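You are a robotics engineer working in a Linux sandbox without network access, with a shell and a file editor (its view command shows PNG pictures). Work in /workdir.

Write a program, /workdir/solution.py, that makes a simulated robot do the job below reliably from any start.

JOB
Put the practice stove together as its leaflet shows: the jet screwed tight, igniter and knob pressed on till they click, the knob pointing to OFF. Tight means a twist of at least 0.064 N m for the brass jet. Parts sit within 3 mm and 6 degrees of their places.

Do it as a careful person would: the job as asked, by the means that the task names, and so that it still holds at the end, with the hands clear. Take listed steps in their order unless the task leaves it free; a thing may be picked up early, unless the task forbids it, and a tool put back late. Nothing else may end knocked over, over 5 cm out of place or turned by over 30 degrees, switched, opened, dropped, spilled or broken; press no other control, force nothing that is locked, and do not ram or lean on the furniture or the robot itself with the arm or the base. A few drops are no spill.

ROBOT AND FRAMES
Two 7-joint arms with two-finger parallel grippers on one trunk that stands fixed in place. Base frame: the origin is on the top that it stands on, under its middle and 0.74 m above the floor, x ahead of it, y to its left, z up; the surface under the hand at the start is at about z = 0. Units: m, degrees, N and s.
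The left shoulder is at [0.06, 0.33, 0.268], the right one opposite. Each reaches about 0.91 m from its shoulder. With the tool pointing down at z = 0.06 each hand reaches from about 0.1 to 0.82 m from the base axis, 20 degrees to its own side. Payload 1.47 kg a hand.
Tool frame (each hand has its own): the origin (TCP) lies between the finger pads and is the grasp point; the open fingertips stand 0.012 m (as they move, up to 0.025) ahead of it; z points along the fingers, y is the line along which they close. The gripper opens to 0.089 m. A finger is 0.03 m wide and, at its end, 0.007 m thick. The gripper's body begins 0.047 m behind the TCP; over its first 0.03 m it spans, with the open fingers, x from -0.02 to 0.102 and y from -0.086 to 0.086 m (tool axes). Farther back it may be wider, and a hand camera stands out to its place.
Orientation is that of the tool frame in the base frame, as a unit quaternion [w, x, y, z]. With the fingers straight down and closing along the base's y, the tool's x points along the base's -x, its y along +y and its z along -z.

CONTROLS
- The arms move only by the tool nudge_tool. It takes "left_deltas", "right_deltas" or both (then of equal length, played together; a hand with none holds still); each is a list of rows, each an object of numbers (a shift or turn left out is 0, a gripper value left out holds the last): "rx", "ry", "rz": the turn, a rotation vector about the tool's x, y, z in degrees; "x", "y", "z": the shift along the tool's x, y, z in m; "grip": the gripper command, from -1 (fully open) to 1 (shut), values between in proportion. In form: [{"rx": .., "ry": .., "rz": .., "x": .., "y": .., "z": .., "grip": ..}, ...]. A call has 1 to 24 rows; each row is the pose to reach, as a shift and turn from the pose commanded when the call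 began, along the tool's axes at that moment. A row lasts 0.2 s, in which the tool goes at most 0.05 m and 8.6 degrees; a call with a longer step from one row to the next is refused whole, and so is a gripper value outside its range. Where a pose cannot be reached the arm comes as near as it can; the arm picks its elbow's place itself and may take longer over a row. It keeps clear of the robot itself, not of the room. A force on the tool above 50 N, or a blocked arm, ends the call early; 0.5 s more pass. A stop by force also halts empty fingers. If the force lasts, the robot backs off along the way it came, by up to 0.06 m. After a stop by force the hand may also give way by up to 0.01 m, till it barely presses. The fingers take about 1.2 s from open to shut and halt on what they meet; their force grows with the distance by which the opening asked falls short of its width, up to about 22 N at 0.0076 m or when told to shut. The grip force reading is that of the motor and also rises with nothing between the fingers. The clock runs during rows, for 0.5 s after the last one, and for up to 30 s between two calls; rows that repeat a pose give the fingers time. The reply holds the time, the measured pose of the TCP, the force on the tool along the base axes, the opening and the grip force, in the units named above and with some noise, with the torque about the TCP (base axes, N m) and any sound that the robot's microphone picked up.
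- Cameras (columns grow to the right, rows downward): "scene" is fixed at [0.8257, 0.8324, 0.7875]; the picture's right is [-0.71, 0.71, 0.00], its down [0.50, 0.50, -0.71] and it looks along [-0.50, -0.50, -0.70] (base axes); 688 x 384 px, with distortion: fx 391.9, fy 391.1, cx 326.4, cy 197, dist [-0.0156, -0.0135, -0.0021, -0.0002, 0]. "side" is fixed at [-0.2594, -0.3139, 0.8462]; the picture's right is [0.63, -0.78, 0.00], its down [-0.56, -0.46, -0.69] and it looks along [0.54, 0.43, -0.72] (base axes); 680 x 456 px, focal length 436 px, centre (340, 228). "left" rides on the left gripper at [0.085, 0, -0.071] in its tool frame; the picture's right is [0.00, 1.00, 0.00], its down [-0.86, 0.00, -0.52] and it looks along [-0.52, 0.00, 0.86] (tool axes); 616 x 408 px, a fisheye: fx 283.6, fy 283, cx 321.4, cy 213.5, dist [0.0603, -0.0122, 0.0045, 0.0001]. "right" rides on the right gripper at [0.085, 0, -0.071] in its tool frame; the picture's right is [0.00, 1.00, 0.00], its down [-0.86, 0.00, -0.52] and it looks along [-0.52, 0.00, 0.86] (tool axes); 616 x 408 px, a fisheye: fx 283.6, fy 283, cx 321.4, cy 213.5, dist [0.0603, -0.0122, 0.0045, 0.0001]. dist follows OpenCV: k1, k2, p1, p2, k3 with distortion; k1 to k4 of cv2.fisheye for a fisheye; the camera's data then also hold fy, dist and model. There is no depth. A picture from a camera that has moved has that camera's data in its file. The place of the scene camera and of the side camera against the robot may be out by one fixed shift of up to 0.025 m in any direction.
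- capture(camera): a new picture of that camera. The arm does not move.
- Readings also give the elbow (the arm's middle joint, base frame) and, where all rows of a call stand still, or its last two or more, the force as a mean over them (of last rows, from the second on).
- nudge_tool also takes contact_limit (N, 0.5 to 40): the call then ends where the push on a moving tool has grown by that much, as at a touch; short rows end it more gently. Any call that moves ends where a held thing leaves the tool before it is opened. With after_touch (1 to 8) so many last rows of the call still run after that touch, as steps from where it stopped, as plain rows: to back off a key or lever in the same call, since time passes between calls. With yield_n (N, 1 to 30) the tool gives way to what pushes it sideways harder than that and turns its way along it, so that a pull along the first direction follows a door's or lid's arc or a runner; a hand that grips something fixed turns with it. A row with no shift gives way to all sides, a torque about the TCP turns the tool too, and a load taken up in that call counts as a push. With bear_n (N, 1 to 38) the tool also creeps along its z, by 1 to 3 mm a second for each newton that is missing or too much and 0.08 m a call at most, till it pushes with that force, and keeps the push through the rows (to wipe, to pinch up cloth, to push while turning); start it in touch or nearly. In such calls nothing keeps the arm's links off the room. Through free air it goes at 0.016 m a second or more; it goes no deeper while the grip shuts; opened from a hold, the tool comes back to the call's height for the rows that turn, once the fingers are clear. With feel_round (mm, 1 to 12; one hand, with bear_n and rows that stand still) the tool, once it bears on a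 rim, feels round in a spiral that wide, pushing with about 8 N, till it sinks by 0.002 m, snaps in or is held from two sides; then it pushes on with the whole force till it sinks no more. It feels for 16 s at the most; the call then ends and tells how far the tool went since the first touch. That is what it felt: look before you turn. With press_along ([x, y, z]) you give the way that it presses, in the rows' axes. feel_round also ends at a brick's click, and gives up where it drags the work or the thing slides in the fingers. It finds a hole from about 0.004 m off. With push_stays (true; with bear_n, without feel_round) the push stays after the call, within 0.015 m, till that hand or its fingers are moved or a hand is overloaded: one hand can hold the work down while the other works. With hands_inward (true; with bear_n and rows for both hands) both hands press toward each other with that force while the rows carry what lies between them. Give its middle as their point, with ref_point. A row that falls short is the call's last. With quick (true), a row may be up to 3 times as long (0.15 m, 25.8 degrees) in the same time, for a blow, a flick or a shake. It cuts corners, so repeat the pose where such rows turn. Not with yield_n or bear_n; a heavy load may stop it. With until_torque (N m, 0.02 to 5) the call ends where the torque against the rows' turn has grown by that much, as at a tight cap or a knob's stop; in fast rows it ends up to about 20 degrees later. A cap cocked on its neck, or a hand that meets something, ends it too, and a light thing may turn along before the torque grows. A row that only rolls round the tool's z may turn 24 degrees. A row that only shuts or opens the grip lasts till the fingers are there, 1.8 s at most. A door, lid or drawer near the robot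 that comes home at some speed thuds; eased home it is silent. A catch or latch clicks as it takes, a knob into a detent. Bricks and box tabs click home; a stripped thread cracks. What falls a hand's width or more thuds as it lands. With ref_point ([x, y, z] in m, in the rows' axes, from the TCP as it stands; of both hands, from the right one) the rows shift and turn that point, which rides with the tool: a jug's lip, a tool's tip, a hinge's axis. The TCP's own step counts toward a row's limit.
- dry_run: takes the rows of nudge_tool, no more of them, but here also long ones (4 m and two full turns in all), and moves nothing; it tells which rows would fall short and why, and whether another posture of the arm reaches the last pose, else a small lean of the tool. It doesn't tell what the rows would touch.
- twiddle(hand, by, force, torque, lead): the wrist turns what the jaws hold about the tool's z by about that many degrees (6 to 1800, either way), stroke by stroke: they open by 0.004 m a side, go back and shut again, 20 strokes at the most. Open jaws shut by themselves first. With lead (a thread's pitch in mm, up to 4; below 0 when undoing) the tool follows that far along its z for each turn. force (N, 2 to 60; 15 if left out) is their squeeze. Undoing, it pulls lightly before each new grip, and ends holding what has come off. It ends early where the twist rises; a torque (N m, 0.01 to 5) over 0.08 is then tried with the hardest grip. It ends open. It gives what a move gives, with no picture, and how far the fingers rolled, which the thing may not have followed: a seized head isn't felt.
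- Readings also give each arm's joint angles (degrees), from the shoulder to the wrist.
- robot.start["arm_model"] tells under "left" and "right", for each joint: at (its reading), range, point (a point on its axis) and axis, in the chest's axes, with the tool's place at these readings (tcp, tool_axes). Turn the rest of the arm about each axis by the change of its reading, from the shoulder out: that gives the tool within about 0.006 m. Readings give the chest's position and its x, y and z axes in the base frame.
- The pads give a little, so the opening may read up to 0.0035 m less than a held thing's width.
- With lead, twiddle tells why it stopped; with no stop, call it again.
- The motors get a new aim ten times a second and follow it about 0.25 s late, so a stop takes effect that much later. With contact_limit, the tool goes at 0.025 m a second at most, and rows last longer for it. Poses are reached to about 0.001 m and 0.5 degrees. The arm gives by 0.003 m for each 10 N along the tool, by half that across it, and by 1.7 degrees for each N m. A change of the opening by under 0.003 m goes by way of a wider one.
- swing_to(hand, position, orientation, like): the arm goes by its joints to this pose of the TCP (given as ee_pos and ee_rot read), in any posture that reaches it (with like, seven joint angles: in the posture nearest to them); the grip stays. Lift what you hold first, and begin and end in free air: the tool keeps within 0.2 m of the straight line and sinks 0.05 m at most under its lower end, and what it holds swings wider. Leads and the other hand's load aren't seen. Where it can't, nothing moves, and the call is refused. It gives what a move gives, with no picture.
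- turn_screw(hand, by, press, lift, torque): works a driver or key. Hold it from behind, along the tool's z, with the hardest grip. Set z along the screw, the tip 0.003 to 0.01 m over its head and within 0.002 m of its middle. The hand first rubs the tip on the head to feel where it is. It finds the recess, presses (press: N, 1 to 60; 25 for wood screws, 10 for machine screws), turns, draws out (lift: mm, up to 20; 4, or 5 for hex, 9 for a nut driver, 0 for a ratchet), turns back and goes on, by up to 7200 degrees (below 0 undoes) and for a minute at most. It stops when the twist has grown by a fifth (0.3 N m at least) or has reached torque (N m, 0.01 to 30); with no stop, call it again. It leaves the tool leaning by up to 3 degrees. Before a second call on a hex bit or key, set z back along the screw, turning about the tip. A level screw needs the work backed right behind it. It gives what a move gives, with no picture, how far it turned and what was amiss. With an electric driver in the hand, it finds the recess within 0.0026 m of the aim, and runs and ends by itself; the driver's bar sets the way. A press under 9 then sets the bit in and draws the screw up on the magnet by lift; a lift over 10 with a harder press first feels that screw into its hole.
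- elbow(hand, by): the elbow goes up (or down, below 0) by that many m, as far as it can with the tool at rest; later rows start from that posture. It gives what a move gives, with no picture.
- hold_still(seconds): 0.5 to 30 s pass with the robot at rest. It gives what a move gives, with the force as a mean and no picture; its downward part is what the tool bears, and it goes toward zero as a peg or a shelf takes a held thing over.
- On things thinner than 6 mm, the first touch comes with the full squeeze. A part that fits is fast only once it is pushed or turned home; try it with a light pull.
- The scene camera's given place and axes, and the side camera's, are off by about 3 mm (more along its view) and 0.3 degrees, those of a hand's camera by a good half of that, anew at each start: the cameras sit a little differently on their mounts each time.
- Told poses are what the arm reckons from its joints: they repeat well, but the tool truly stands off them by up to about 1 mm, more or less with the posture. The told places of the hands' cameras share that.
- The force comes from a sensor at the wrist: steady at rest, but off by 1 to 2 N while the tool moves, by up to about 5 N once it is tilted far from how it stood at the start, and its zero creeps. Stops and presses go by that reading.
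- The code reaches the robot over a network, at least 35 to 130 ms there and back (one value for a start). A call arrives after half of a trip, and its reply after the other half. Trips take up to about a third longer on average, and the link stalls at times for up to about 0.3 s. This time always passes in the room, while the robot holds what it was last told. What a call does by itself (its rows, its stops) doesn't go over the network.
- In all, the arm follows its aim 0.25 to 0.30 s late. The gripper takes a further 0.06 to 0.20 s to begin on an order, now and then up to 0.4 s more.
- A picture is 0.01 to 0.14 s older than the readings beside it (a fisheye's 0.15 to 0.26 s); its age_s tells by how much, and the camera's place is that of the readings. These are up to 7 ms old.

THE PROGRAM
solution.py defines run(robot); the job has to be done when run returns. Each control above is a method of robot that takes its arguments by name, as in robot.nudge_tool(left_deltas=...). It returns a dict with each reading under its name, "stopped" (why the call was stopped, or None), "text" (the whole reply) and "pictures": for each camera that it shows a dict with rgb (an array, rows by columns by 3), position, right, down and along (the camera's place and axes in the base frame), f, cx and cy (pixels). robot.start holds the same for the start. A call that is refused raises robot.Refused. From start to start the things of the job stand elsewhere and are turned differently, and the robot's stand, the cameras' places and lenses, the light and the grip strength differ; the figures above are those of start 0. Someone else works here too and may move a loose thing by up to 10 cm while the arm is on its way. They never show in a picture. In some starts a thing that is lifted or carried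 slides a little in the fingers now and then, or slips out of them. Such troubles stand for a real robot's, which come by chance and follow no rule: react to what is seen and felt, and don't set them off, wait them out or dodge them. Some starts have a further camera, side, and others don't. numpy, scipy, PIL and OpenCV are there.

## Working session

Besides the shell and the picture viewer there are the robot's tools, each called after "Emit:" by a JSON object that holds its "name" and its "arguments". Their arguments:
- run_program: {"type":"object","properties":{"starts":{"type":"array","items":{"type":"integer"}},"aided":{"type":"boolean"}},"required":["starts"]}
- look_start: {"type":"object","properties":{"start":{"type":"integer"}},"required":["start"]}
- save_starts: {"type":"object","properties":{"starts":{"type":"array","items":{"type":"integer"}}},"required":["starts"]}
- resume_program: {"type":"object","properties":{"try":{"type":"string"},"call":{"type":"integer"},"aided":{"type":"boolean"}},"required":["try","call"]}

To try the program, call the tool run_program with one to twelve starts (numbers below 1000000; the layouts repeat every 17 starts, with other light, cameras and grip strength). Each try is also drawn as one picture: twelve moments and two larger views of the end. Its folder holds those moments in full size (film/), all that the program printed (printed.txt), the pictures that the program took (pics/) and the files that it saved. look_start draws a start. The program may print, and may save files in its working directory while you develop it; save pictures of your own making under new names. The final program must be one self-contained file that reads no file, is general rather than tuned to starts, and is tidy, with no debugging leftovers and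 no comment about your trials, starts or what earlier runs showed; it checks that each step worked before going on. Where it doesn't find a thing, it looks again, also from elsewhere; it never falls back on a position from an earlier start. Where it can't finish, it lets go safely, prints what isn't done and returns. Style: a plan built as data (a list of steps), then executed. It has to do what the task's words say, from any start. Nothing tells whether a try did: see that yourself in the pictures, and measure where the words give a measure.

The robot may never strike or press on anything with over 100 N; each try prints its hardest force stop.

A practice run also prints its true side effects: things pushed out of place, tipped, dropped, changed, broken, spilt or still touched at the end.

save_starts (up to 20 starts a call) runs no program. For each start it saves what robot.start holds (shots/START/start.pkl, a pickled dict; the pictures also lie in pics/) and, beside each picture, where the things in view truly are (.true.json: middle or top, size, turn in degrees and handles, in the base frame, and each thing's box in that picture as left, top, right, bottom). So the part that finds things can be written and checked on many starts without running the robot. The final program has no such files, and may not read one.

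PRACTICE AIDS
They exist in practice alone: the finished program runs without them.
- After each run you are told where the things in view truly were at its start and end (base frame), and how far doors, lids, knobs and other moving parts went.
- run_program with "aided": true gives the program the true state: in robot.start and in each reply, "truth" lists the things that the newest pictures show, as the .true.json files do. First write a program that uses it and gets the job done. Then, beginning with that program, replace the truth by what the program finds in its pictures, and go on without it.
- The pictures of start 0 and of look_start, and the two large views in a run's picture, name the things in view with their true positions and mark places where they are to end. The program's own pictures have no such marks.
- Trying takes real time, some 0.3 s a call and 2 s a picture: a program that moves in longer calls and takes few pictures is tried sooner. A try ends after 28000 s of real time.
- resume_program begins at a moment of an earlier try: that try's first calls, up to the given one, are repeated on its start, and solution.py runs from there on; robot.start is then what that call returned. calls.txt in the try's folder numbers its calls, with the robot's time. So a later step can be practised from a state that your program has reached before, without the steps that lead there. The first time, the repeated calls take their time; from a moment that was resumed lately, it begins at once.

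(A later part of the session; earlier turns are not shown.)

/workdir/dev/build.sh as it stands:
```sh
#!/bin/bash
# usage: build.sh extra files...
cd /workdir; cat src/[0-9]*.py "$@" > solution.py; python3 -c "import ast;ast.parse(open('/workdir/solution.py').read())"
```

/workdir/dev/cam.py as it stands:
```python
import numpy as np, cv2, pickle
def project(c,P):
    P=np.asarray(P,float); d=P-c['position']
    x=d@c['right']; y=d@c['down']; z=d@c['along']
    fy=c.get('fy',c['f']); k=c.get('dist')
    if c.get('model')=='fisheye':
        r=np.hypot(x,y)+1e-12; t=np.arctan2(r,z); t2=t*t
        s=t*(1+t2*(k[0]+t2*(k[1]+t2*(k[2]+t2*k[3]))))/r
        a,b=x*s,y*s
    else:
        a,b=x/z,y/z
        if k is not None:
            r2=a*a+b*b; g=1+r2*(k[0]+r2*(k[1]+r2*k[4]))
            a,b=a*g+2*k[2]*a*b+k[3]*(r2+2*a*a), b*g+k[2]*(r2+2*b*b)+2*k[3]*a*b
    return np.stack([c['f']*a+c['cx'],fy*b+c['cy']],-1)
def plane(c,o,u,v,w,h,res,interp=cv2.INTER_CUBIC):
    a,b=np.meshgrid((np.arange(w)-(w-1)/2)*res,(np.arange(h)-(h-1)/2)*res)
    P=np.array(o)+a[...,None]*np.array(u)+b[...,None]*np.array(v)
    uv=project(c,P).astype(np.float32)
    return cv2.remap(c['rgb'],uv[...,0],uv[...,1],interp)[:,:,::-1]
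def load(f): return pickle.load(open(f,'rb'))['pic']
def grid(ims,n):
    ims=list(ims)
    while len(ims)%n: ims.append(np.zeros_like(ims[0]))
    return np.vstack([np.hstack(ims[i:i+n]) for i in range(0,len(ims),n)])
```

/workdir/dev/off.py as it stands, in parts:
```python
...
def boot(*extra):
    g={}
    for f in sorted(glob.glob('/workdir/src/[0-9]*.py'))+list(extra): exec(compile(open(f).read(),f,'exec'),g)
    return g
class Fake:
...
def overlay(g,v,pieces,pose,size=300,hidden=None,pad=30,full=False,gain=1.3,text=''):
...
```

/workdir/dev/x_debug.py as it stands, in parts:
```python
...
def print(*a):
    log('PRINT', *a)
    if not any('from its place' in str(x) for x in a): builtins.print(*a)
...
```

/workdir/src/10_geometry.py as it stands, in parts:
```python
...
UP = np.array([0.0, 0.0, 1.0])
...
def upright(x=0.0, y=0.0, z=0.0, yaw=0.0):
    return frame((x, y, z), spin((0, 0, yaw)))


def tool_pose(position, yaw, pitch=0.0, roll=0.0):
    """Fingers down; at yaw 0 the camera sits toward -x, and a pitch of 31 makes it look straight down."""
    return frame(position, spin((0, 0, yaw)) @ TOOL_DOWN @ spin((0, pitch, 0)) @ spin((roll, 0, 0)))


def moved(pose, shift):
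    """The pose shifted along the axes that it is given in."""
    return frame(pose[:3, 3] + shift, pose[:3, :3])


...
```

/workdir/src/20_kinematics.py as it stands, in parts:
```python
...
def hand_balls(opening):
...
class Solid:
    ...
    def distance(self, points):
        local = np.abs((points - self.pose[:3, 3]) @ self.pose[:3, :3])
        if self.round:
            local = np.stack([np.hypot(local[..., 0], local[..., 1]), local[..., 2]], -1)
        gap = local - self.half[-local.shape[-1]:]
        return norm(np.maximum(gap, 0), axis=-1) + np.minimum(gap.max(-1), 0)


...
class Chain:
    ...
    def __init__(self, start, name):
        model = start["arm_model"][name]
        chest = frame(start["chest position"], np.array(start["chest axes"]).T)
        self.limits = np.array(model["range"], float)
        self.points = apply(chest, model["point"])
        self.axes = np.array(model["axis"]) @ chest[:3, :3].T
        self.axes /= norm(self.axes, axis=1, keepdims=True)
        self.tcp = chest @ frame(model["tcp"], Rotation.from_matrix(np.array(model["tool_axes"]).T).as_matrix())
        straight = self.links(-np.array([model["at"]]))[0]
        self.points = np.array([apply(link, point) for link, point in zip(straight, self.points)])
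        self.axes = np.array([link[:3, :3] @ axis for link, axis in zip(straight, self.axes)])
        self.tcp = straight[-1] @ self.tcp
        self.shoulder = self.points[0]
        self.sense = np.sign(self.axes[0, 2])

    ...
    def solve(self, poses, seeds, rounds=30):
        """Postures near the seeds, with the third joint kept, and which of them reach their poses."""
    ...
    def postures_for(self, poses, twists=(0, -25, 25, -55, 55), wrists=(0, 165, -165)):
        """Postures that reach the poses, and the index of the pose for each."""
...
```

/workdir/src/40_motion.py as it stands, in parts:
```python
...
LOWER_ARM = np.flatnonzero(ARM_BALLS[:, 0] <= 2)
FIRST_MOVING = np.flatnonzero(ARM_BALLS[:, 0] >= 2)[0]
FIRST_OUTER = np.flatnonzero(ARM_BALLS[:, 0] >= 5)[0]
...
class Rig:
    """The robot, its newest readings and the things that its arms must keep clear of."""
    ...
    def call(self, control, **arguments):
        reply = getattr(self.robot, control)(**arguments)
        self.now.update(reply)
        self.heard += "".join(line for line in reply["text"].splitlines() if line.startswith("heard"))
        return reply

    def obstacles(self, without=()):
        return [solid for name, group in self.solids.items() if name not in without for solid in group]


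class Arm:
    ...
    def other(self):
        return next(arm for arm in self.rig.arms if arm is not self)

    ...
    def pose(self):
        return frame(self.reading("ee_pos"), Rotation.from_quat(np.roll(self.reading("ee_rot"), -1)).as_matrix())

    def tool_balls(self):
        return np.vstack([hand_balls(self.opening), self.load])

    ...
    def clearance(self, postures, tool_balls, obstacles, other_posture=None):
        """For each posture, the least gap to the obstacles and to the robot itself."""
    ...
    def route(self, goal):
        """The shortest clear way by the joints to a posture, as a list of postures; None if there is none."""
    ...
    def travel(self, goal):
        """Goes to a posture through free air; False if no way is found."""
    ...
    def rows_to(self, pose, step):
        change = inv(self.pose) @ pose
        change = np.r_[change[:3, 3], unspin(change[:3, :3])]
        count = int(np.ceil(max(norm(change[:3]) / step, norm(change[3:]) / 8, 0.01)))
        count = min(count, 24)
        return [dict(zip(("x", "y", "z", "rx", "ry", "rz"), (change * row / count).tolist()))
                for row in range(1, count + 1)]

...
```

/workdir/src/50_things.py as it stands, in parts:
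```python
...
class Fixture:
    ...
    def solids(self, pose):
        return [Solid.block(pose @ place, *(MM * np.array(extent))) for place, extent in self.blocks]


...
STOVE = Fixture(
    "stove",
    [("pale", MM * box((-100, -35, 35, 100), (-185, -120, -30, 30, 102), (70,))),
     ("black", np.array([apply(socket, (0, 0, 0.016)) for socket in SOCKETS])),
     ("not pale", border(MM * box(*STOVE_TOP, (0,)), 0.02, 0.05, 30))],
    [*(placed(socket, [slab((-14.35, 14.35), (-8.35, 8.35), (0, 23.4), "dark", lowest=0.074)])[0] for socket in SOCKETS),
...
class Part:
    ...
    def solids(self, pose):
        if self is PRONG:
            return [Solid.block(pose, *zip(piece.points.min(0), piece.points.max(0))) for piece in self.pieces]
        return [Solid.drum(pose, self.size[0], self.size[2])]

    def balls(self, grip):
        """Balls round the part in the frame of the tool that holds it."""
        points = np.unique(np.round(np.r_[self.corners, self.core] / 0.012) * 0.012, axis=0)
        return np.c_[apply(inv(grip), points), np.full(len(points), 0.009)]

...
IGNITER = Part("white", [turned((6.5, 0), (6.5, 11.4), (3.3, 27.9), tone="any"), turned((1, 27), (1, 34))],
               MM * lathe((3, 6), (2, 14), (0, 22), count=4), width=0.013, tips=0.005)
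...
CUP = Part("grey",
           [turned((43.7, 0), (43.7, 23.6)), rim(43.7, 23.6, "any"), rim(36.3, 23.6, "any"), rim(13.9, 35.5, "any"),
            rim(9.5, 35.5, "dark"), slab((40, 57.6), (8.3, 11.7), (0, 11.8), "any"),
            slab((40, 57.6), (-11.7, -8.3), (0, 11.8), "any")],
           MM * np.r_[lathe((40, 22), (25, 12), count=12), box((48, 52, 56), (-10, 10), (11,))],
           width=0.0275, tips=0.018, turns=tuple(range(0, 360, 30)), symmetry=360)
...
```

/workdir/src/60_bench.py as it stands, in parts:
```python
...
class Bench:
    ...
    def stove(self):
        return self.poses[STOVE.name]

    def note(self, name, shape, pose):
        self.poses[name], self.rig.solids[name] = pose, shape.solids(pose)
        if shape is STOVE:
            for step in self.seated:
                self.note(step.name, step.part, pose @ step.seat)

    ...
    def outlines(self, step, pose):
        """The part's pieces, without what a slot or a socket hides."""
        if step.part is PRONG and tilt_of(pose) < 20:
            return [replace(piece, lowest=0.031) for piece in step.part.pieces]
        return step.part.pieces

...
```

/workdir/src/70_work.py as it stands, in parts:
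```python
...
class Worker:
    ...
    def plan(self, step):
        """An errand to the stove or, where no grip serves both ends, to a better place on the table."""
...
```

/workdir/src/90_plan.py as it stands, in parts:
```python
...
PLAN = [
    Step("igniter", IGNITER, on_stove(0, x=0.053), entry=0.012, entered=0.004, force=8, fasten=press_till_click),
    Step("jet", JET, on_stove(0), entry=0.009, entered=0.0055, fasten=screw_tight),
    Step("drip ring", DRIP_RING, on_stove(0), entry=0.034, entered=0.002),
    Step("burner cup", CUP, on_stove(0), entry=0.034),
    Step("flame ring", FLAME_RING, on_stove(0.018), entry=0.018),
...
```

```bash
cd /workdir; cut -c1-210 runs/016_start9/log.txt; head -12 runs/016_start4/log.txt
```

```text
[36 42s] fixture stove True ['0.67/553'] [321.9 128.8]
[36 42s] fixture leaflet True ['0.54/1186'] [521.   98.4]
[36 42s] fixture prong holder True [] [ 510. -248.]
[50 65s] calibrated right [-1.5 -2.1  0.3] [320.5 129.9] -0.06
[66 89s] calibrated left [ 0.8  1.6 -2.2] [320.6 130.9] 0.10
[66 89s] fixture leaflet True ['0.63/1183'] [519.5 100.5]
[66 89s] ===== igniter real 124
[66 89s]  plan left seat from [309. 274.   0.] q [ 13. -30.   0. 170.   0.  40. -77.] lean 0
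[71 109s]  refine 017_igniter_pick False ['0.19/36'] [ 0.5 -5.5  0. ] | truth-est [-1. -1.  0.] tilt 0 vs 0.0
[71 109s] PRINT igniter: it is not where it was
[82 123s]  find True [308. 273.   0.] | truth-est [ 0. -0.  0.] tilt 0 vs 0.0
[82 123s]  plan left seat from [308. 273.   0.] q [ 13. -30.   0. 170.   0.  40. 103.] lean 0
[86 128s]  refine 021_igniter_pick True ['1.00/37'] [-0.  1.  0.] | truth-est [-0.5 -0.5  0. ] tilt 0 vs 0.0
[86 128s]  plan left seat from [308.5 273.5   0. ] q [ 13. -30.   0. 170.   0.  40. 103.] lean 0
[91 135s]  refine 022_igniter_pick True ['0.90/59'] [0.1 0.4 0. ] | truth-est [-0.5 -0.8  0. ] tilt 0 vs 0.0
[96 140s]  grip 023_igniter_pick ['0.95/19', '0.95/19'] open 12.8 moved in tool [-0.   0.4  0.1] [ 0.2 -0.2 -0. ] | truth-est [ 0.4 -0.2  0.3] tilt 0 vs 0.2
[101 145s]  grip 024_igniter_bring ['1.00/18', '1.00/18'] open 12.8 moved in tool [-0.2  0.2 -0. ] [ 0.  -0.2  0. ] | truth-est [-0.6 -0.8  0.1] tilt 0 vs 0.4
[101 145s]  stove ['0.91/137'] [320.5 130.5] 0.07
[105 151s]     nudge_tool {'contact_limit': 3} stopped in row 10 (left hand): the force on the tool changed by as much as was asked; the commanded pose now lies on the row's lin ['heard: snap']
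[105 151s]  insert True [-0.  -0.   0.3]
[114 164s]  stove ['0.94/291'] [320.7 130.6] 0.10
[114 164s] PRINT igniter: 0.9 mm and 0.0 degrees from its place [-0.   0.2  0.9] 1.4634770533766792e-17 0.881578947368421
[114 164s]  inspected ['0.94/291', '0.88/76'] | truth-est [-0.7 -0.7  0. ] tilt 0 vs 0.0
[114 164s] ===== jet real 211
[114 164s]  plan left seat from [135. 196.   0.] q [141. -45. -55. 167. 134. -53.  -8.] lean 0
[122 175s]  refine 027_jet_pick True ['0.69/59', '0.80/59', '0.81/59'] [-0.6 -0.   0. ] | truth-est [0.  0.6 0. ] tilt 0 vs 0.0
[122 175s]  plan left seat from [133.5 197.8   0. ] q [142. -46. -55. 167. 133. -54. -15.] lean 0
[127 181s]  refine 028_jet_pick True ['0.85/74'] [0.1 0.2 0. ] | truth-est [-0.1  0.4  0. ] tilt 0 vs 0.0
[132 187s]  grip 029_jet_pick ['0.95/43', '0.95/43'] open 13.9 moved in tool [-0.3  0.2  0.1] [ 0.  -0.3 -0. ] | truth-est [-0.   0.8  0.3] tilt 0 vs 0.3
[146 202s]  grip 030_jet_bring ['0.78/45', '0.76/45'] open 13.9 moved in tool [-0.  -0.3  0.1] [-0.1  0.1  0. ] | truth-est [-0.2  0.7  0.5] tilt 0 vs 0.2
[146 202s]  stove ['0.84/132'] [321.  130.1] 0.10
[150 207s]     nudge_tool {'contact_limit': 3} stopped in row 8 (left hand): the force on the tool changed by as much as was asked; the commanded pose now lies on the row's line []
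[150 207s]  insert True [0.2 0.1 3.3]
[151 256s]     twiddle {}  ['fingers rolled: 720.0']
[152 292s]     twiddle {} the twist at the wrist rose to the torque asked for ['fingers rolled: 342.0']
[166 313s]  stove ['0.95/318'] [320.7 130.6] 0.07
[166 313s] PRINT jet: 0.1 mm and 0.0 degrees from its place [-0.   0.1  0.1] 0.4530654382909579 0.7333333333333333
[166 313s]  inspected ['0.95/318', '0.73/120', '0.56/120', '0.52/120'] | truth-est [-0.7 -0.6  0. ] tilt 0 vs 0.0
[166 313s] ===== drip ring real 337
[166 313s]  plan left seat from [465. 520.   0.] q [-18.  -3.   0. 146.   0.  37. -48.] lean 0
[171 320s]  refine 033_drip-ring_pick True ['0.87/480'] [ 0.3 -1.8  0. ] | truth-est [ 0.3 -0.6  0.4] tilt 0 vs 0.0
[171 320s]  plan left seat from [463.7 519.6   0. ] q [-18.  -4.   0. 147.   0.  37. -48.] lean 0
[176 328s]  refine 034_drip-ring_pick True ['0.83/523'] [-0.2 -0.2  0. ] | truth-est [ 0.5 -0.4  0.4] tilt 0 vs 0.0
[181 334s]  grip 035_drip-ring_pick ['0.65/501', '0.58/507'] open 4.4 moved in tool [ 0.1 -0.2  0.7] [-0.6  0.   0.1] | truth-est [-0.1 -0.4  1.3] tilt 0 vs 0.6
[190 342s]  grip 036_drip-ring_bring ['0.87/493', '0.86/495'] open 4.4 moved in tool [-1.2 -0.4  0.9] [-0.6  0.2 -0.4] | truth-est [ 1.3 -1.7  0.7] tilt 0 vs 0.7
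[190 342s]  stove ['0.98/84'] [320.4 131.3] 0.17
[194 350s]     nudge_tool {'contact_limit': 3} stopped in row 19 (left hand): the force on the tool changed by as much as was asked; the commanded pose now lies on the row's lin []
[194 350s]  insert True [ 0.6 -0.   0.2]
[203 362s]  stove ['0.97/272'] [320.5 130.9] 0.08
[203 362s] PRINT drip ring: 2.2 mm and 1.9 degrees from its place [-1.7  1.  -1.1] 0.012676385825768832 0.5866425992779783
[203 362s]  inspected ['0.97/272', '0.59/1108'] | truth-est [-0.5 -1.9  0.5] tilt 0 vs 0.0
[203 362s] ===== burner cup real 384
[203 362s]  plan right seat from [273. 352.   0.] q [73. 65.  0. 37. -0. 78. -2.] lean 0
[211 377s]  refine 039_burner-cup_pick True ['0.92/446'] [2.  3.5 0. ] | truth-est [-0.6 -0.2  0.3] tilt 0 vs 0.0
[211 377s]  plan right seat from [274.3 353.9   0. ] q [73. 67.  0. 34. -0. 80. -4.] lean 0
[216 385s]  refine 040_burner-cup_pick True ['0.76/460'] [ 0.3 -0.1  0. ] | truth-est [-1.  -0.2  0.3] tilt 0 vs 0.0
[221 390s]  grip 041_burner-cup_pick ['0.74/444', '0.74/444'] open 28.1 moved in tool [ 0.1  0.6 -0.5] [-0.2 -0.7  0.1] | truth-est [-0.8 -0.  -0.1] tilt 0 vs 0.8
[229 398s]  grip 042_burner-cup_bring ['0.75/441', '0.76/441'] open 28.1 moved in tool [-0.6 -0.5  0.9] [-0.   0.5 -0. ] | truth-est [-0.5 -0.6  0.9] tilt 1 vs 0.4
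[229 398s]  stove ['0.96/138'] [320.5 129.8] -0.05
[233 406s]     nudge_tool {'contact_limit': 3} stopped in row 19 (right hand): the force on the tool changed by as much as was asked; the commanded pose now lies on the row's li []
[233 406s]  insert True [-0.5 -0.1  0.1]
[242 417s]  stove ['0.92/303'] [320.5 130.1] -0.07
[242 417s] PRINT burner cup: 0.5 mm and 0.3 degrees from its place [-0.4  0.1 -0.2] -0.06488665693005624 0.7491638795986622
[242 417s]  inspected ['0.92/303', '0.75/897'] | truth-est [-0.4 -0.1  0.3] tilt 0 vs 0.0
[242 417s] ===== flame ring real 437
[242 417s]  plan left seat from [165. 484.   0.] q [-11. -60. -55. 171. -51.  65. -49.] lean 0
[250 429s]  refine 045_flame-ring_pick True ['0.93/256'] [-0.9 -0.1  0. ] | truth-est [-0.3 -0.1  0.4] tilt 0 vs 0.0
[250 429s]  plan left seat from [165.3 484.1   0. ] q [-11. -60. -55. 171. -51.  65. -49.] lean 0
[254 435s]  refine 046_flame-ring_pick True ['0.70/295'] [-0.3  0.3  0. ] | truth-est [ 0.  -0.4  0.4] tilt 0 vs 0.0
[259 440s]  grip 047_flame-ring_pick ['0.69/262', '0.68/260'] open 18.9 moved in tool [-0.3 -1.4  1.3] [-0.2 -0.5  0.1] | truth-est [ 0.9 -0.1  1.6] tilt 0 vs 0.5
[265 447s]  grip 048_flame-ring_bring ['0.82/259', '0.82/258'] open 18.9 moved in tool [ 0.3  0.4 -0.9] [ 0.2  1.  -0. ] | truth-est [-0.1 -0.2  0.8] tilt 1 vs 1.0
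[265 447s]  stove ['1.00/108'] [320.1 130.6] 0.10
[269 454s]     nudge_tool {'contact_limit': 3} stopped in row 13 (left hand): the force on the tool changed by as much as was asked; the commanded pose now lies on the row's lin []
[270 455s]  insert True [-0.5  1.   1.4]
[279 466s]  stove ['0.97/280'] [320.6 130.8] 0.11
[279 466s] PRINT flame ring: 0.8 mm and 0.4 degrees from its place [-0.3  0.7  0.1] 0.0001306477011304772 0.8260135135135135
[279 466s]  inspected ['0.97/280', '0.83/592'] | truth-est [-0.6 -0.8  0.4] tilt 0 vs 0.0
[279 466s] ===== flame ring cover real 488
[279 466s]  plan left seat from [  78. -134.    0.] q [ 85.   6.   0. 135.   0.  39.  55.] lean 0
[284 473s]  refine 051_flame-ring-cover_pick True ['0.98/245'] [-2.3 -0.4  0. ] | truth-est [-0.5 -1.4  1.1] tilt 0 vs 0.0
[284 473s]  plan left seat from [  76.5 -132.6    0. ] q [ 86.   6.   0. 135.   0.  39.  56.] lean 0
[289 480s]  refine 052_flame-ring-cover_pick True ['0.85/293'] [-0.5 -0.1  0. ] | truth-est [ 0.  -1.3  1.1] tilt 0 vs 0.0
[294 485s]  grip 053_flame-ring-cover_pick ['0.91/257', '0.91/257'] open 27.2 moved in tool [-0.2  0.  -0.5] [-0.2  0.1  0.1] | truth-est [ 0.2 -0.9  0.7] tilt 0 vs 0.1
[300 491s]  grip 054_flame-ring-cover_bring ['0.86/257', '0.86/257'] open 27.2 moved in tool [ 0.3  0.4 -0. ] [-0.1 -0.2 -0.2] | truth-est [-0.2 -0.4 -0. ] tilt 0 vs 0.3
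[300 491s]  stove ['1.00/106'] [320.5 130.5] 0.12
[304 496s]  insert True [-0.2 -0.1  1.8]
[313 507s]  stove ['0.99/278'] [320.5 130.6] 0.09
[313 507s] PRINT flame ring cover: 0.9 mm and 0.3 degrees from its place [-0.4  0.   0.8] 0.0002256652480740872 0.9068541300527241
[313 507s]  inspected ['0.99/278', '0.91/569'] | truth-est [-0.5 -0.6  1.2] tilt 0 vs 0.0
[313 507s] ===== crown real 531
[313 507s]  plan right seat from [ 381. -170.    0.] q [ 27.  -8.   0. 150.   0.  38. -64.] lean 0
[320 521s]  refine 057_crown_pick True ['0.85/211'] [1.1 1.5 0. ] | truth-est [-0.3 -0.7  0. ] tilt 0 vs 0.0
[320 521s]  plan right seat from [ 379.3 -169.3    0. ] q [ 27.  -9.   0. 150.   0.  38. -63.] lean 0
[325 529s]  refine 058_crown_pick True ['0.73/281'] [-0.3  0.1  0. ] | truth-est [ 0.  -0.8  0. ] tilt 0 vs 0.0
[330 534s]  grip 059_crown_pick ['0.93/213', '0.92/213'] open 39.3 moved in tool [-0.   0.6 -0. ] [-0.1 -1.1 -0. ] | truth-est [-0.2 -1.3  0.1] tilt 0 vs 1.1
[337 543s]  grip 060_crown_bring ['0.78/209', '0.78/209'] open 39.3 moved in tool [-0.5 -0.  -0.4] [-0.1  1.   0. ] | truth-est [-0.7 -1.1  0.2] tilt 1 vs 1.1
[337 543s]  stove ['0.81/128'] [320.4 130.1] -0.05
[341 548s]  insert True [0.3 0.7 0.4]
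[350 561s]  stove ['0.96/245'] [320.3 130. ] -0.07
[350 561s] PRINT crown: 0.7 mm and 0.6 degrees from its place [ 0.4 -0.2 -0.5] -0.0005889387547665655 0.839907192575406
[350 561s]  inspected ['0.96/245', '0.84/431'] | truth-est [-0.3  0.   0. ] tilt 0 vs 0.0
[350 561s] ===== crown cap real 601
[350 561s]  plan right seat from [ 303. -284.    0.] q [ 11. -32.   0. 171.   0.  41. 101.] lean 0
[355 569s]  refine 063_crown-cap_pick True ['1.00/85'] [ 0.1 -0.3  0. ] | truth-est [-0.6 -0.2  0.5] tilt 0 vs 0.0
[355 569s]  plan right seat from [ 302.6 -282.8    0. ] q [ 11. -32.   0. 171.   0.  41. 101.] lean 0
[360 576s]  refine 064_crown-cap_pick True ['0.75/112'] [-0.5  0.1  0. ] | truth-est [-0.  -0.3  0.5] tilt 0 vs 0.0
[365 582s]  grip 065_crown-cap_pick ['1.00/80', '1.00/80'] open 42.8 moved in tool [ 0.1 -0.3 -0.2] [ 0.  -0.1 -0. ] | truth-est [-0.6 -0.9 -0.4] tilt 0 vs 0.3
[372 590s]  grip 066_crown-cap_bring ['0.97/80', '0.97/80'] open 42.8 moved in tool [0.5 0.  0.1] [-0.1  0.1 -0. ] | truth-est [-0.3 -0.5 -0.2] tilt 0 vs 0.1
[372 590s]  stove ['0.99/108'] [320.3 129.9] -0.02
[376 596s]     nudge_tool {'contact_limit': 3} stopped in row 8 (right hand): the force on the tool changed by as much as was asked; the commanded pose now lies on the row's lin []
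[376 596s]  insert True [-0.3  0.5 -0.1]
[385 607s]  stove ['0.98/258'] [320.4 129.9] -0.05
[385 607s] PRINT crown cap: 2.2 mm and 6.4 degrees from its place [-0.5 -0.5  2.1] -0.1786945617040481 0.5581395348837209
[385 607s]  inspected ['0.98/258', '0.56/172'] | truth-est [-0.4  0.1  0.5] tilt 0 vs 0.0
[385 607s] ===== pan prong 1 real 676
[385 607s]  plan right seat from [ 478.8 -320.1    6. ] q [  1.  -2.   0. 133.   0.  49.   7.] lean 0
[390 614s]  refine 069_pan-prong-1_pick True ['0.87/156'] [1.6 0.5 0. ] | truth-est [-2.1 -0.8  1.4] tilt 1 vs 0.0
[390 614s]  plan right seat from [ 483.8 -319.3    6. ] q [  1.  -1.   0. 132.   0.  49.   5.] lean 0
[395 621s]  refine 070_pan-prong-1_pick True ['0.88/203'] [-0.  -0.2  0. ] | truth-est [-2.1 -0.6  1.4] tilt 1 vs 0.0
[400 627s]  grip 071_pan-prong-1_pick ['0.96/94', '0.96/94'] open 10.0 moved in tool [-0.5  0.   0. ] [ 0.  -0.3  0.1] | truth-est [-1.5  0.2  2.3] tilt 2 vs 0.3
[407 636s]  grip 072_pan-prong-1_bring ['0.96/92', '0.96/92'] open 10.0 moved in tool [-1.2 -0.1 -0.4] [-0. -0. -0.] | truth-est [-1.2  0.6  1.4] tilt 1 vs 0.1
[407 636s]  stove ['1.00/69'] [320.5 130.2] -0.03
[411 641s]     nudge_tool {'contact_limit': 3} stopped in row 7 (right hand): the force on the tool changed by as much as was asked; the commanded pose now lies on the row's lin []
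[412 660s]     nudge_tool {'bear_n': 5.0, 'feel_round': 5}  ['the right tool went since the first touch: [0.0004, -0.0017, 0.0]']
[413 661s]  insert True [ 0.3  0.4 -1.7]
[422 675s]  stove ['0.81/264'] [320.4 130. ] -0.05
[422 675s] PRINT pan prong 1: 2.2 mm and 1.7 degrees from its place [ 1.3 -0.2 -1.8] -0.5831321265635376 0.7238493723849372
[422 675s]  inspected ['0.81/264', '0.72/239'] | truth-est [ 0.3 -0.4 -0.6] tilt 2 vs 0.0
[422 675s] ===== pan prong 2 real 834
[422 675s]  plan right seat from [ 484.  -270.4    6. ] q [  8.  -0.   0. 131.   0.  49.  14.] lean 0
[427 682s]  refine 075_pan-prong-2_pick True ['0.92/155'] [ 2.3 -0.2  0. ] | truth-est [-1.  -0.7  1.4] tilt 2 vs 0.0
[427 682s]  plan right seat from [ 486.7 -269.4    6. ] q [  8.   0.   0. 131.   0.  49.  12.] lean 0
[432 689s]  refine 076_pan-prong-2_pick True ['0.89/202'] [ 0.4 -0.1  0. ] | truth-est [-1.4 -0.6  1.4] tilt 2 vs 0.0
[437 694s]  grip 077_pan-prong-2_pick ['0.96/90', '0.96/90'] open 10.0 moved in tool [-0.8 -0.  -0.1] [-0.  -0.5 -0. ] | truth-est [-1.2  0.1  2.2] tilt 2 vs 0.7
[445 706s]  grip 078_pan-prong-2_bring ['0.96/90', '0.96/90'] open 10.0 moved in tool [-0.2 -0.   0.1] [-0.   0.4  0. ] | truth-est [-0.5  0.3  2.2] tilt 1 vs 0.2
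[445 706s]  stove ['0.58/69'] [321.1 129.2] -0.74
[449 710s]     nudge_tool {'contact_limit': 3} stopped in row 6 (right hand): the force on the tool changed by as much as was asked; the commanded pose now lies on the row's lin []
[450 716s]     nudge_tool {'bear_n': 5.0, 'feel_round': 5} stopped in row 2 (right hand): it sank and bears again, or is held from two sides; the commanded pose is now the measured one ['the right tool went sin
[450 716s]  insert True [-1.2 -1.5 -1.8]
[459 726s]  stove ['0.85/266'] [320.3 129.9] -0.07
[459 726s] PRINT pan prong 2: 2.9 mm and 2.2 degrees from its place [ 2.4  0.5 -1.5] 0.09977429248957974 0.6385964912280702
[459 726s]  inspected ['0.85/266', '0.64/285'] | truth-est [ 0.4  0.4 -0.6] tilt 3 vs 0.0
[459 726s] ===== pan prong 3 real 926
[459 726s]  plan right seat from [ 489.2 -220.7    6. ] q [ 14.   2.   0. 128.   0.  49.  20.] lean 0
[464 733s]  refine 081_pan-prong-3_pick True ['0.89/154'] [0.9 0.8 0. ] | truth-est [-1.9 -0.4  1.4] tilt 2 vs 0.0
[464 733s]  plan right seat from [ 489.6 -219.5    6. ] q [ 14.   2.   0. 128.   0.  49.  18.] lean 0
[469 739s]  refine 082_pan-prong-3_pick True ['0.87/209'] [ 0.1 -0.   0. ] | truth-est [-2.  -0.3  1.4] tilt 2 vs 0.0
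[474 744s]  grip 083_pan-prong-3_pick ['0.93/92', '0.93/92'] open 10.0 moved in tool [-0.7  0.1  0.1] [ 0.  -0.4  0.1] | truth-est [-1.7 -0.4  2. ] tilt 2 vs 0.4
[480 752s]  grip 084_pan-prong-3_bring ['0.93/92', '0.93/92'] open 10.0 moved in tool [-0.4  0.1 -0.2] [ 0.1 -0.5  0.1] | truth-est [-1.4 -0.3  2.4] tilt 1 vs 0.4
[480 752s]  stove ['0.72/93'] [320.7 129.9] -0.02
[484 760s]     nudge_tool {'contact_limit': 3} stopped in row 15 (right hand): the force on the tool changed by as much as was asked; the commanded pose now lies on the row's li []
[484 760s]  insert True [ 0.9 -0.  -2. ]
[493 771s]  stove ['0.78/315'] [320.6 129.9] -0.02
[493 771s] PRINT pan prong 3: 1.9 mm and 1.4 degrees from its place [ 1.3 -0.6 -1.3] -0.0410231378664675 0.7132867132867133
[493 771s]  inspected ['0.78/315', '0.71/286'] | truth-est [-0.3  0.4 -0.6] tilt 2 vs 0.0
[493 771s] ===== pan prong 4 real 1001
[493 771s]  plan right seat from [ 494.5 -171.     6. ] q [ 20.   6.   0. 124.   0.  50.  26.] lean 0
[497 777s]  refine 087_pan-prong-4_pick True ['0.88/151'] [0.4 1.  0. ] | truth-est [-1.6 -0.3  1.4] tilt 2 vs 0.0
[497 777s]  plan right seat from [ 492.3 -169.6    6. ] q [ 20.   5.   0. 125.   0.  50.  24.] lean 0
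[502 783s]  refine 088_pan-prong-4_pick True ['0.87/209'] [ 0.4 -0.2  0. ] | truth-est [-2.  -0.1  1.4] tilt 2 vs 0.0
[507 788s]  grip 089_pan-prong-4_pick ['0.96/92', '0.96/92'] open 10.0 moved in tool [-0.9  0.   0.2] [ 0.  -0.7  0.1] | truth-est [-1.2  0.1  2.4] tilt 2 vs 0.7
[512 794s]  grip 090_pan-prong-4_bring ['0.92/92', '0.92/92'] open 10.0 moved in tool [-0.6  0.3 -0.5] [ 0.1 -0.   0.1] | truth-est [-1.3 -0.3  1.8] tilt 1 vs 0.2
[512 794s]  stove ['0.43/92'] [320.5 130.1] -0.04
[516 799s]     nudge_tool {'contact_limit': 3} stopped in row 8 (right hand): the force on the tool changed by as much as was asked; the commanded pose now lies on the row's lin []
[517 803s]     nudge_tool {'bear_n': 5.0, 'feel_round': 5} stopped in row 2 (right hand): it sank and bears again, or is held from two sides; the commanded pose is now the measured one ['the right tool went sin
[518 804s]  insert True [ 0.8  0.1 -1.3]
[527 817s]  stove ['0.79/277'] [320.4 130.1] 0.01
[527 817s] PRINT pan prong 4: 3.0 mm and 2.8 degrees from its place [ 2.2 -0.2 -2. ] -0.07064211196893733 0.6568265682656826
[527 817s]  inspected ['0.79/277', '0.66/271'] | truth-est [ 0.1  0.4 -0.6] tilt 3 vs 0.0
[527 817s] ===== knob real 1088
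[527 817s]  plan left seat from [ 177. -182.    0.] q [ 77.  20.   0. 114.  -0.  46.   2.] lean 0
[536 834s]  refine 093_knob_pick True ['0.83/112'] [-1.2 -1.3  0. ] | truth-est [-0.8  1.6  0.3] tilt 0 vs 0.0
[536 834s]  plan left seat from [ 176.4 -179.     0. ] q [ 77.  19.   0. 115.  -0.  46.  -5.] lean 0
[541 840s]  refine 094_knob_pick True ['0.80/108'] [-0.   0.1  0. ] | truth-est [-0.7  1.4  0.3] tilt 0 vs 0.0
[546 846s]  grip 095_knob_pick ['0.81/86', '0.79/86'] open 12.8 moved in tool [-0.6 -0.4  1.2] [0.  0.8 0. ] | truth-est [-2.4  1.6  1.7] tilt 0 vs 0.7
[551 852s]  grip 096_knob_bring ['0.88/84', '0.88/84'] open 12.8 moved in tool [-0.9  0.7  0.3] [-0.2  0.3  0. ] | truth-est [-2.2 -1.4  1.6] tilt 1 vs 0.4
[551 852s]  stove ['0.59/96'] [320.8 131. ] 0.12
[555 857s]     nudge_tool {'contact_limit': 3} stopped in row 9 (left hand): the force on the tool changed by as much as was asked; the commanded pose now lies on the row's line []
[555 857s]  insert True [0.6 0.  3.8]
[556 859s]     nudge_tool {'bear_n': 10}  ['heard: snap']
[565 871s]  stove ['0.61/189'] [320.6 131.1] 0.09
[565 871s] PRINT knob: 0.3 mm and 0.0 degrees from its place [ 0.2 -0.1  0.2] 0.0464618701102916 0.704
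[565 871s]  inspected ['0.61/189', '0.70/250'] | truth-est [-0.8 -1.1  0.4] tilt 0 vs 0.0
[567 874s] PRINT The stove is put together.
[567 874s] end, real 1180
[36 47s] fixture stove True ['0.40/545'] [318.8 129.6]
[36 47s] fixture leaflet True ['0.45/1167'] [532.5 108. ]
[36 47s] fixture prong holder True [] [ 534. -236.]
[50 71s] calibrated right [ 1.1 -0.2  0.4] [319.9 129.9] 0.08
[66 99s] calibrated left [-0.9 -1.3  3.5] [319.3 129.5] -0.08
[66 99s] fixture leaflet True ['0.57/1131'] [533.6 105.7]
[66 99s] ===== igniter real 129
[66 99s]  plan left seat from [162. 271.   0.] q [ 69. -31. -25. 168. 161. -42. -29.] lean 0
[72 123s] REFUSED swing_to it found no way there; nothing moved
[72 123s] PRINT igniter: the hand finds no way to it
[72 123s]  plan left seat from [162. 271.   0.] q [ 69. -31. -25. 168. 161. -42. -29.] lean 0
[72 123s] REFUSED swing_to it found no way there; nothing moved
```

```bash
cd /workdir/dev; cat >> off.py <<'E'
class Try:
    def __init__(s,g,run):
        s.g=g; s.dir=glob.glob('/workdir/runs/'+run+'*')[0]; s.robot=Fake(pickle.load(open(s.dir+'/start.pkl','rb'))); s.rig=g['Rig'](s.robot)
        s.bench=g['Bench'](s.rig,g['PLAN']); s.steps={x.name:x for x in g['PLAN']}
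    def tags(s,pat='*'): return sorted(os.path.basename(f)[:-4] for f in glob.glob(f'{s.dir}/[0-9][0-9][0-9]_{pat}.pkl'))
    def view(s,n):
        import cv2
        f=glob.glob(f'{s.dir}/{n:03d}_*.pkl')[0] if isinstance(n,int) else f'{s.dir}/{n}.pkl'
        d=pickle.load(open(f,'rb')); s.rig.now.update(d['r']); pic=dict(d['pic']); pic['rgb']=cv2.imdecode(pic['rgb'],1)
        arm=[a for a in s.rig.arms if a.name==d['arm']][0]; arm.balance=d['balance']
        if d['cal']: arm.mount_error,arm.calibrated=d['mount'],True
        v=s.g['View'](pic,arm); v.raw=pic['rgb']; v.r=d['r']; v.tag=os.path.basename(f)[:-4]; v.poses=d['poses']; v.call=d['call']
        s.bench.poses={}; s.rig.solids={}
        shapes={**{k:x.part for k,x in s.steps.items()},**{x.name:x for x in (s.g['STOVE'],s.g['LEAFLET'],s.g['HOLDER'])}}
        for k,p in d['poses'].items(): s.bench.note(k,shapes[k],p)
        return v
E
cat > g1.py <<'E'
from off import *
from cam import grid
g=boot(); globals().update(g); np.set_printoptions(precision=1,suppress=True,linewidth=200)
t=Try(g,'016_start9'); ims=[]
v=t.view(17); ims.append(overlay(g,v,IGNITER.pieces,upright(.308,.273),380,pad=150))
v=t.view(21); ims.append(overlay(g,v,IGNITER.pieces,upright(.3085,.2735),380,pad=150))
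for name,ns in (('drip ring',(37,38)),('crown cap',(67,68)),('pan prong 2',(79,80)),('igniter',(25,26)),('knob',(97,98))):
    for n in ns:
        v=t.view(n); st=t.steps[name]; ims.append(overlay(g,v,t.bench.outlines(st,np.eye(4)),t.bench.stove@st.seat,380,pad=60))
cv2.imwrite('../v/sv.png',grid(ims,4))
E
python3 g1.py; sed -n 66,75p ../runs/016_start4/calls.txt
```

```text
66 98.8 s capture
67 114.5 s nudge_tool
68 116.6 s swing_to
69 118.1 s swing_to
70 119.3 s swing_to
71 121.0 s swing_to
72 122.7 s swing_to
73 133.1 s swing_to
74 134.5 s swing_to
75 135.7 s swing_to
```

View /workdir/v/sv.png

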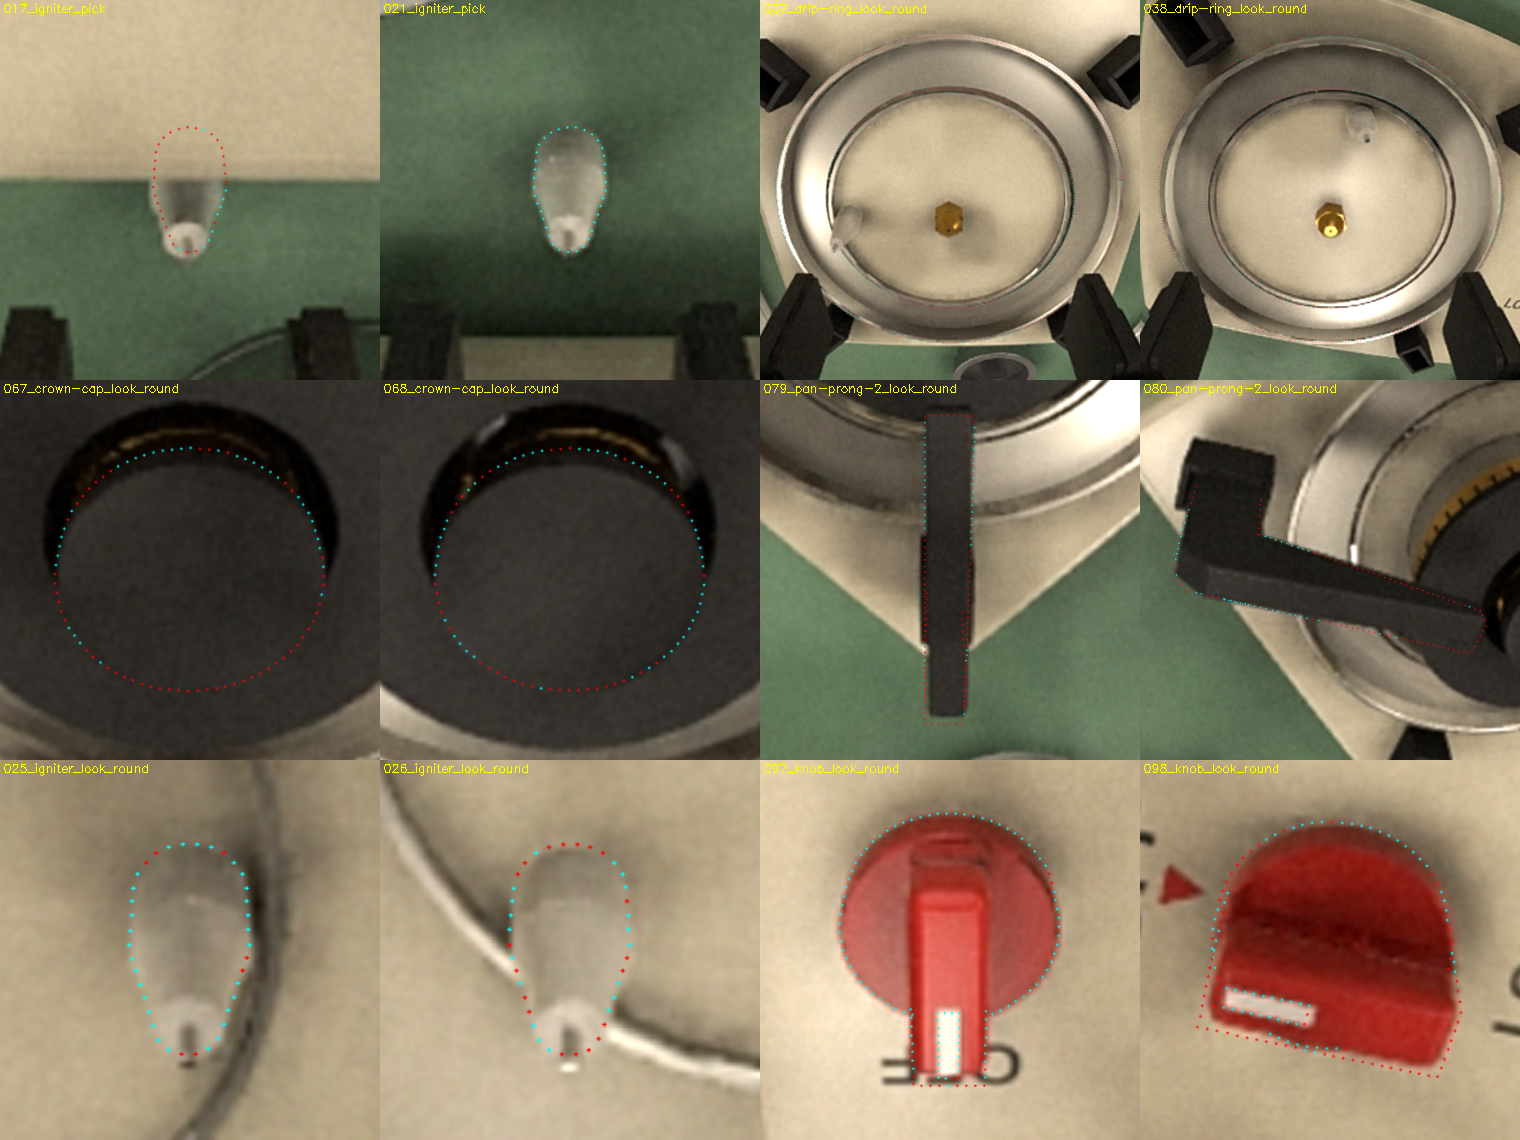

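```bash
cd /workdir/dev; cat dims.py | head -60; cat > g2.py <<'E'
from off import *
g=boot(); globals().update(g); np.set_printoptions(precision=3,suppress=True,linewidth=200)
t=Try(g,'016_start4'); v=t.view(16); t.bench.note('igniter',IGNITER,upright(.162,.271))
import json
W=Worker(t.rig,t.bench); 
for st in PLAN[1:]:
    pass
e=W.plan(PLAN[0]); arm=e.arm; print(arm.posture,e.posture, arm.other.posture)
t.rig.now['left_opening']=0.027
way=arm.route(e.posture); q=arm.posture
for node in way:
    start=q; stride=(45,)*6+(360,)
    shares=list(np.linspace(0,1,2+int((np.abs(node-start)/stride).max()))[1:])
    if start[5]*node[5]<0: shares.append(start[5]/(start[5]-node[5]))
    for s in sorted(shares):
        q=start+s*(node-start); print(q.round(0),arm.chain.pose(q)[:3,3],arm.clearance(q[None],arm.tool_balls(),[]))
E
python3 g2.py; grep -n "joint angles" ../runs/016_start4/calls.txt | head -3; ls ../runs/016_start4
```

```text
from off import *
from cam import grid
g=boot(); globals().update(g); np.set_printoptions(precision=2,suppress=True,linewidth=200)
class D(dict): __getattr__=dict.__getitem__
def samples(v,pieces,T,reach,hidden):
    pose=v.pose@T; covers=[cv2.erode(v.fill([p.points],pose).astype(np.uint8),None).astype(bool) if p.solid else None for p in pieces]; out=[]
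    for k,p in enumerate(pieces):
        C=apply(T,p.points)
        if p.tone is None or C[:,2].min()<.01: continue
        i,j,s=v.outline(C,2.5); P=p.points[i]*(1-s)+p.points[j]*s; px=v.pixels(apply(T,P))
        n=v.pixels(apply(T,P+.01*(p.points[j]-p.points[i])))-px; n=n[:,::-1]*(1,-1)/(norm(n,axis=1,keepdims=True)+1e-12); n*=np.sign(((px-px.mean(0))*n).sum())
        keep=(P[:,2]>p.lowest)&~v.read(hidden,px+2*n,True)&~v.read(hidden,px-n,True)
        for o,c in zip(pieces,covers):
            if p.solid and c is not None and o is not p: keep&=~v.read(c,px+2*n)
        if keep.any():
            off,st=v.edges(px[keep],n[keep],p.tone,reach); out.append((k,i[keep],j[keep],s[keep],n[keep],px[keep]+off[:,None]*n[keep],np.clip(st/.03-.5,0,1)))
    return out
def solve_dims(model,d0,obs,sd=2.,reaches=(5,4,3,3,2,2,2,2)):
    names=list(d0); d=np.array([d0[k] for k in names],float); dp=d.copy(); X=np.zeros((len(obs),6)); nd=len(d)
    for reach in reaches:
        H=np.diag(np.r_[np.full(nd,sd**-2),np.ones(6*len(obs))]); b=np.r_[(d-dp)/sd**2,X.ravel()]; good=tot=0
        for o,(v,P,sp,kw) in enumerate(obs):
            sp=np.array(sp); T=lambda x: inv(v.pose)@P@nudged(x*sp)
            S=samples(v,model(D(zip(names,d)),**kw),T(X[o]),reach,v.blind())
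            if not S: continue
            def res(z):
                m=model(D(zip(names,z[:nd])),**kw); t=T(z[nd:])
                return np.concatenate([((v.pixels(apply(t,m[k].points[i]*(1-s)+m[k].points[j]*s))-e)*n).sum(1) for k,i,j,s,n,e,w in S])
            z=np.r_[d,X[o]]; r=res(z); J=np.array([res(z+.01*u)-r for u in np.eye(len(z))]).T/.01
            w0=np.concatenate([s[-1] for s in S]); w=w0/(1+(r/(.3*reach))**2); ix=np.r_[:nd,nd+6*o:nd+6*o+6]
            H[np.ix_(ix,ix)]+=J.T@(J*w[:,None]); b[ix]+=J.T@(w*r); good+=((abs(r)<.8)&(w0>.3)).sum(); tot+=len(r)
        st=-np.linalg.solve(H,b); d+=st[:nd]; X+=st[nd:].reshape(-1,6)
    print(' '.join(f'{k}={a:.1f}({e:.1f})' for k,a,e in zip(names,d,np.sqrt(np.diag(inv(H))))),'support %.2f'%(good/tot),len(obs))
    return D(zip(names,d)),[P@nudged(x*np.array(sp)) for x,(v,P,sp,kw) in zip(X,obs)]
RUNS=[Run(g,r) for r in('015_start5','015_start16','015_start15','012_start16','012_start5','011_start16')]
for r in RUNS: calibrate(g,r)
def gather(key,stages=('pre','down','held','over','near','done')):
    obs=[]
    for r in RUNS:
        for st in stages:
            if not r.has(f'{key}_{st}'): continue
            v=r.view(f'{key}_{st}'); P=true_near(g,v,key)
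            if P is None or apart(P,v.tool)>0.12 or (st in('held','over','near') and (v.opening<.001 or P[2,3]<.01)): continue
            obs.append((v,P,[.0007,.0007,.0005,.4,.4,1] if st in('pre','down') else [.0007,.0007,.0007,1.5,1.5,1.5],{}))
    return obs
def show(model,d,obs,poses,n=6,size=300):
    pick=np.linspace(0,len(obs)-1,n).astype(int)
    return [overlay(g,obs[k][0],model(d,**obs[k][3]),poses[k],size,pad=40) for k in pick]
[  38.5  -21.4   -0.4  152.9   -0.3   48.4 -121.6] [ 68.774 -30.927 -25.    168.379 160.945 -41.714 -28.561] [-33.8 -35.1  -0.9 135.1  -0.5  80.1 -89.3]
[  44.  -25.   -5.  146.   40.   22. -116.] [0.418 0.022 0.302] [0.125]
[  48.  -28.   -9.  140.   72.    0. -112.] [0.491 0.073 0.416] [0.136]
[  49.  -28.  -10.  138.   79.   -5. -111.] [0.501 0.095 0.43 ] [0.138]
[  54.  -32.  -14.  131.  119.  -32. -105.] [0.481 0.205 0.415] [0.153]
[  60.  -35.  -19.  124.  159.  -59. -100.] [0.342 0.209 0.364] [0.168]
[ 69. -31. -25. 168. 161. -42. -29.] [0.162 0.271 0.09 ] [0.008]
001_survey_look_over.pkl
002_survey_look_over.pkl
003_survey_look_over.pkl
004_survey_look_over.pkl
005_survey_look_over.pkl
006_survey_look_over.pkl
007_survey_look_over.pkl
008_survey_look_over.pkl
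009_survey_look_round.pkl
010_survey_look_round.pkl
011_survey_look_round.pkl
012_survey_look_round.pkl
013_survey_look_round.pkl
014_survey_look_round.pkl
015_survey_look_round.pkl
016_survey_look_round.pkl
calls.txt
film
film.png
log.txt
pics
printed.txt
solution.py
start.pkl
```

```bash
cd /workdir; cat > dev/x_t.py <<'E'
np.set_printoptions(precision=3,suppress=True,linewidth=200)
def selfgap(arm,q,balls):
    c,r=arm.chain.balls(q[None],balls); c=c[0]
    D=norm(c[FIRST_OUTER:,None]-c[LOWER_ARM],axis=-1)-r[FIRST_OUTER:,None]-r[LOWER_ARM]
    i,j=np.unravel_index(D.argmin(),D.shape); return '%.0f mm ball %d vs %d'%(D.min()*1000,i+FIRST_OUTER,LOWER_ARM[j])
def swing(arm,q):
    pose=arm.chain.pose(q)
    try:
        arm.rig.call("swing_to", hand=arm.name, position=pose[:3, 3].tolist(), orientation=np.roll(Rotation.from_matrix(pose[:3, :3]).as_quat(), 1).tolist(), like=q.tolist()); return True
    except arm.rig.robot.Refused as e: return str(e)[:60]
def run(robot):
    import pickle
    st=pickle.load(open('/workdir/runs/016_start4/start.pkl','rb')) if 'arm_model' not in robot.start else None
    if st: robot.start['arm_model']=st['arm_model']
    rig=Rig(robot); arm=rig.arms[0]; rig.solids['stove']=STOVE.solids(upright(.32,.13)); L=open('log.txt','w')
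    rig.solids['cup']=CUP.solids(upright(.306,.386))
    home=arm.posture; balls=hand_balls(.027); rng=np.random.default_rng(0)
    print('home',home,file=L)
    n=0
    for (x,y,z) in [(.162,.271,.09),(.162,.271,.14),(.175,.26,.09),(.19,.27,.09),(.16,.33,.09),(.15,.42,.09)]:
        poses=[tool_pose((x,y,z),a) for a in range(0,360,45)]
        Q,I=arm.chain.postures_for(poses,wrists=(165,))
        c,r=arm.chain.balls(Q,balls); ok=np.min([ (s.distance(c[:,FIRST_MOVING:])-r[FIRST_MOVING:]).min(1) for s in rig.obstacles()],0)>0.012
        ok&=(Q[:,5]<0)&(Q[:,4]>0)&(arm.clearance(Q,balls,[])>-0.008)
        Q=Q[ok]; rng.shuffle(Q)
        for q in Q[:6]:
            up,good=arm.chain.solve(np.array([moved(arm.chain.pose(q),(0.26-z)*UP)]),[q]); 
            if not good[0] or arm.clearance(up,balls,rig.obstacles())[0]<0.004: continue
            if not arm.travel(up[0]): print('  no way to above',up[0].round(0),selfgap(arm,up[0],balls),file=L,flush=True); continue
            rows=arm.rows_to(arm.chain.pose(q),0.05)
            d=robot.dry_run(left_deltas=rows)['text'][:300]
            res=swing(arm,q)
            print((x,y,z),q.round(0),selfgap(arm,q,balls),res,(arm.posture-q).round(0) if res is True else '','| dry:',d.replace('\n',' '),file=L,flush=True)
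            if res is True: swing(arm,up[0])
E
dev/build.sh dev/x_t.py
```

```text
(no output)
```

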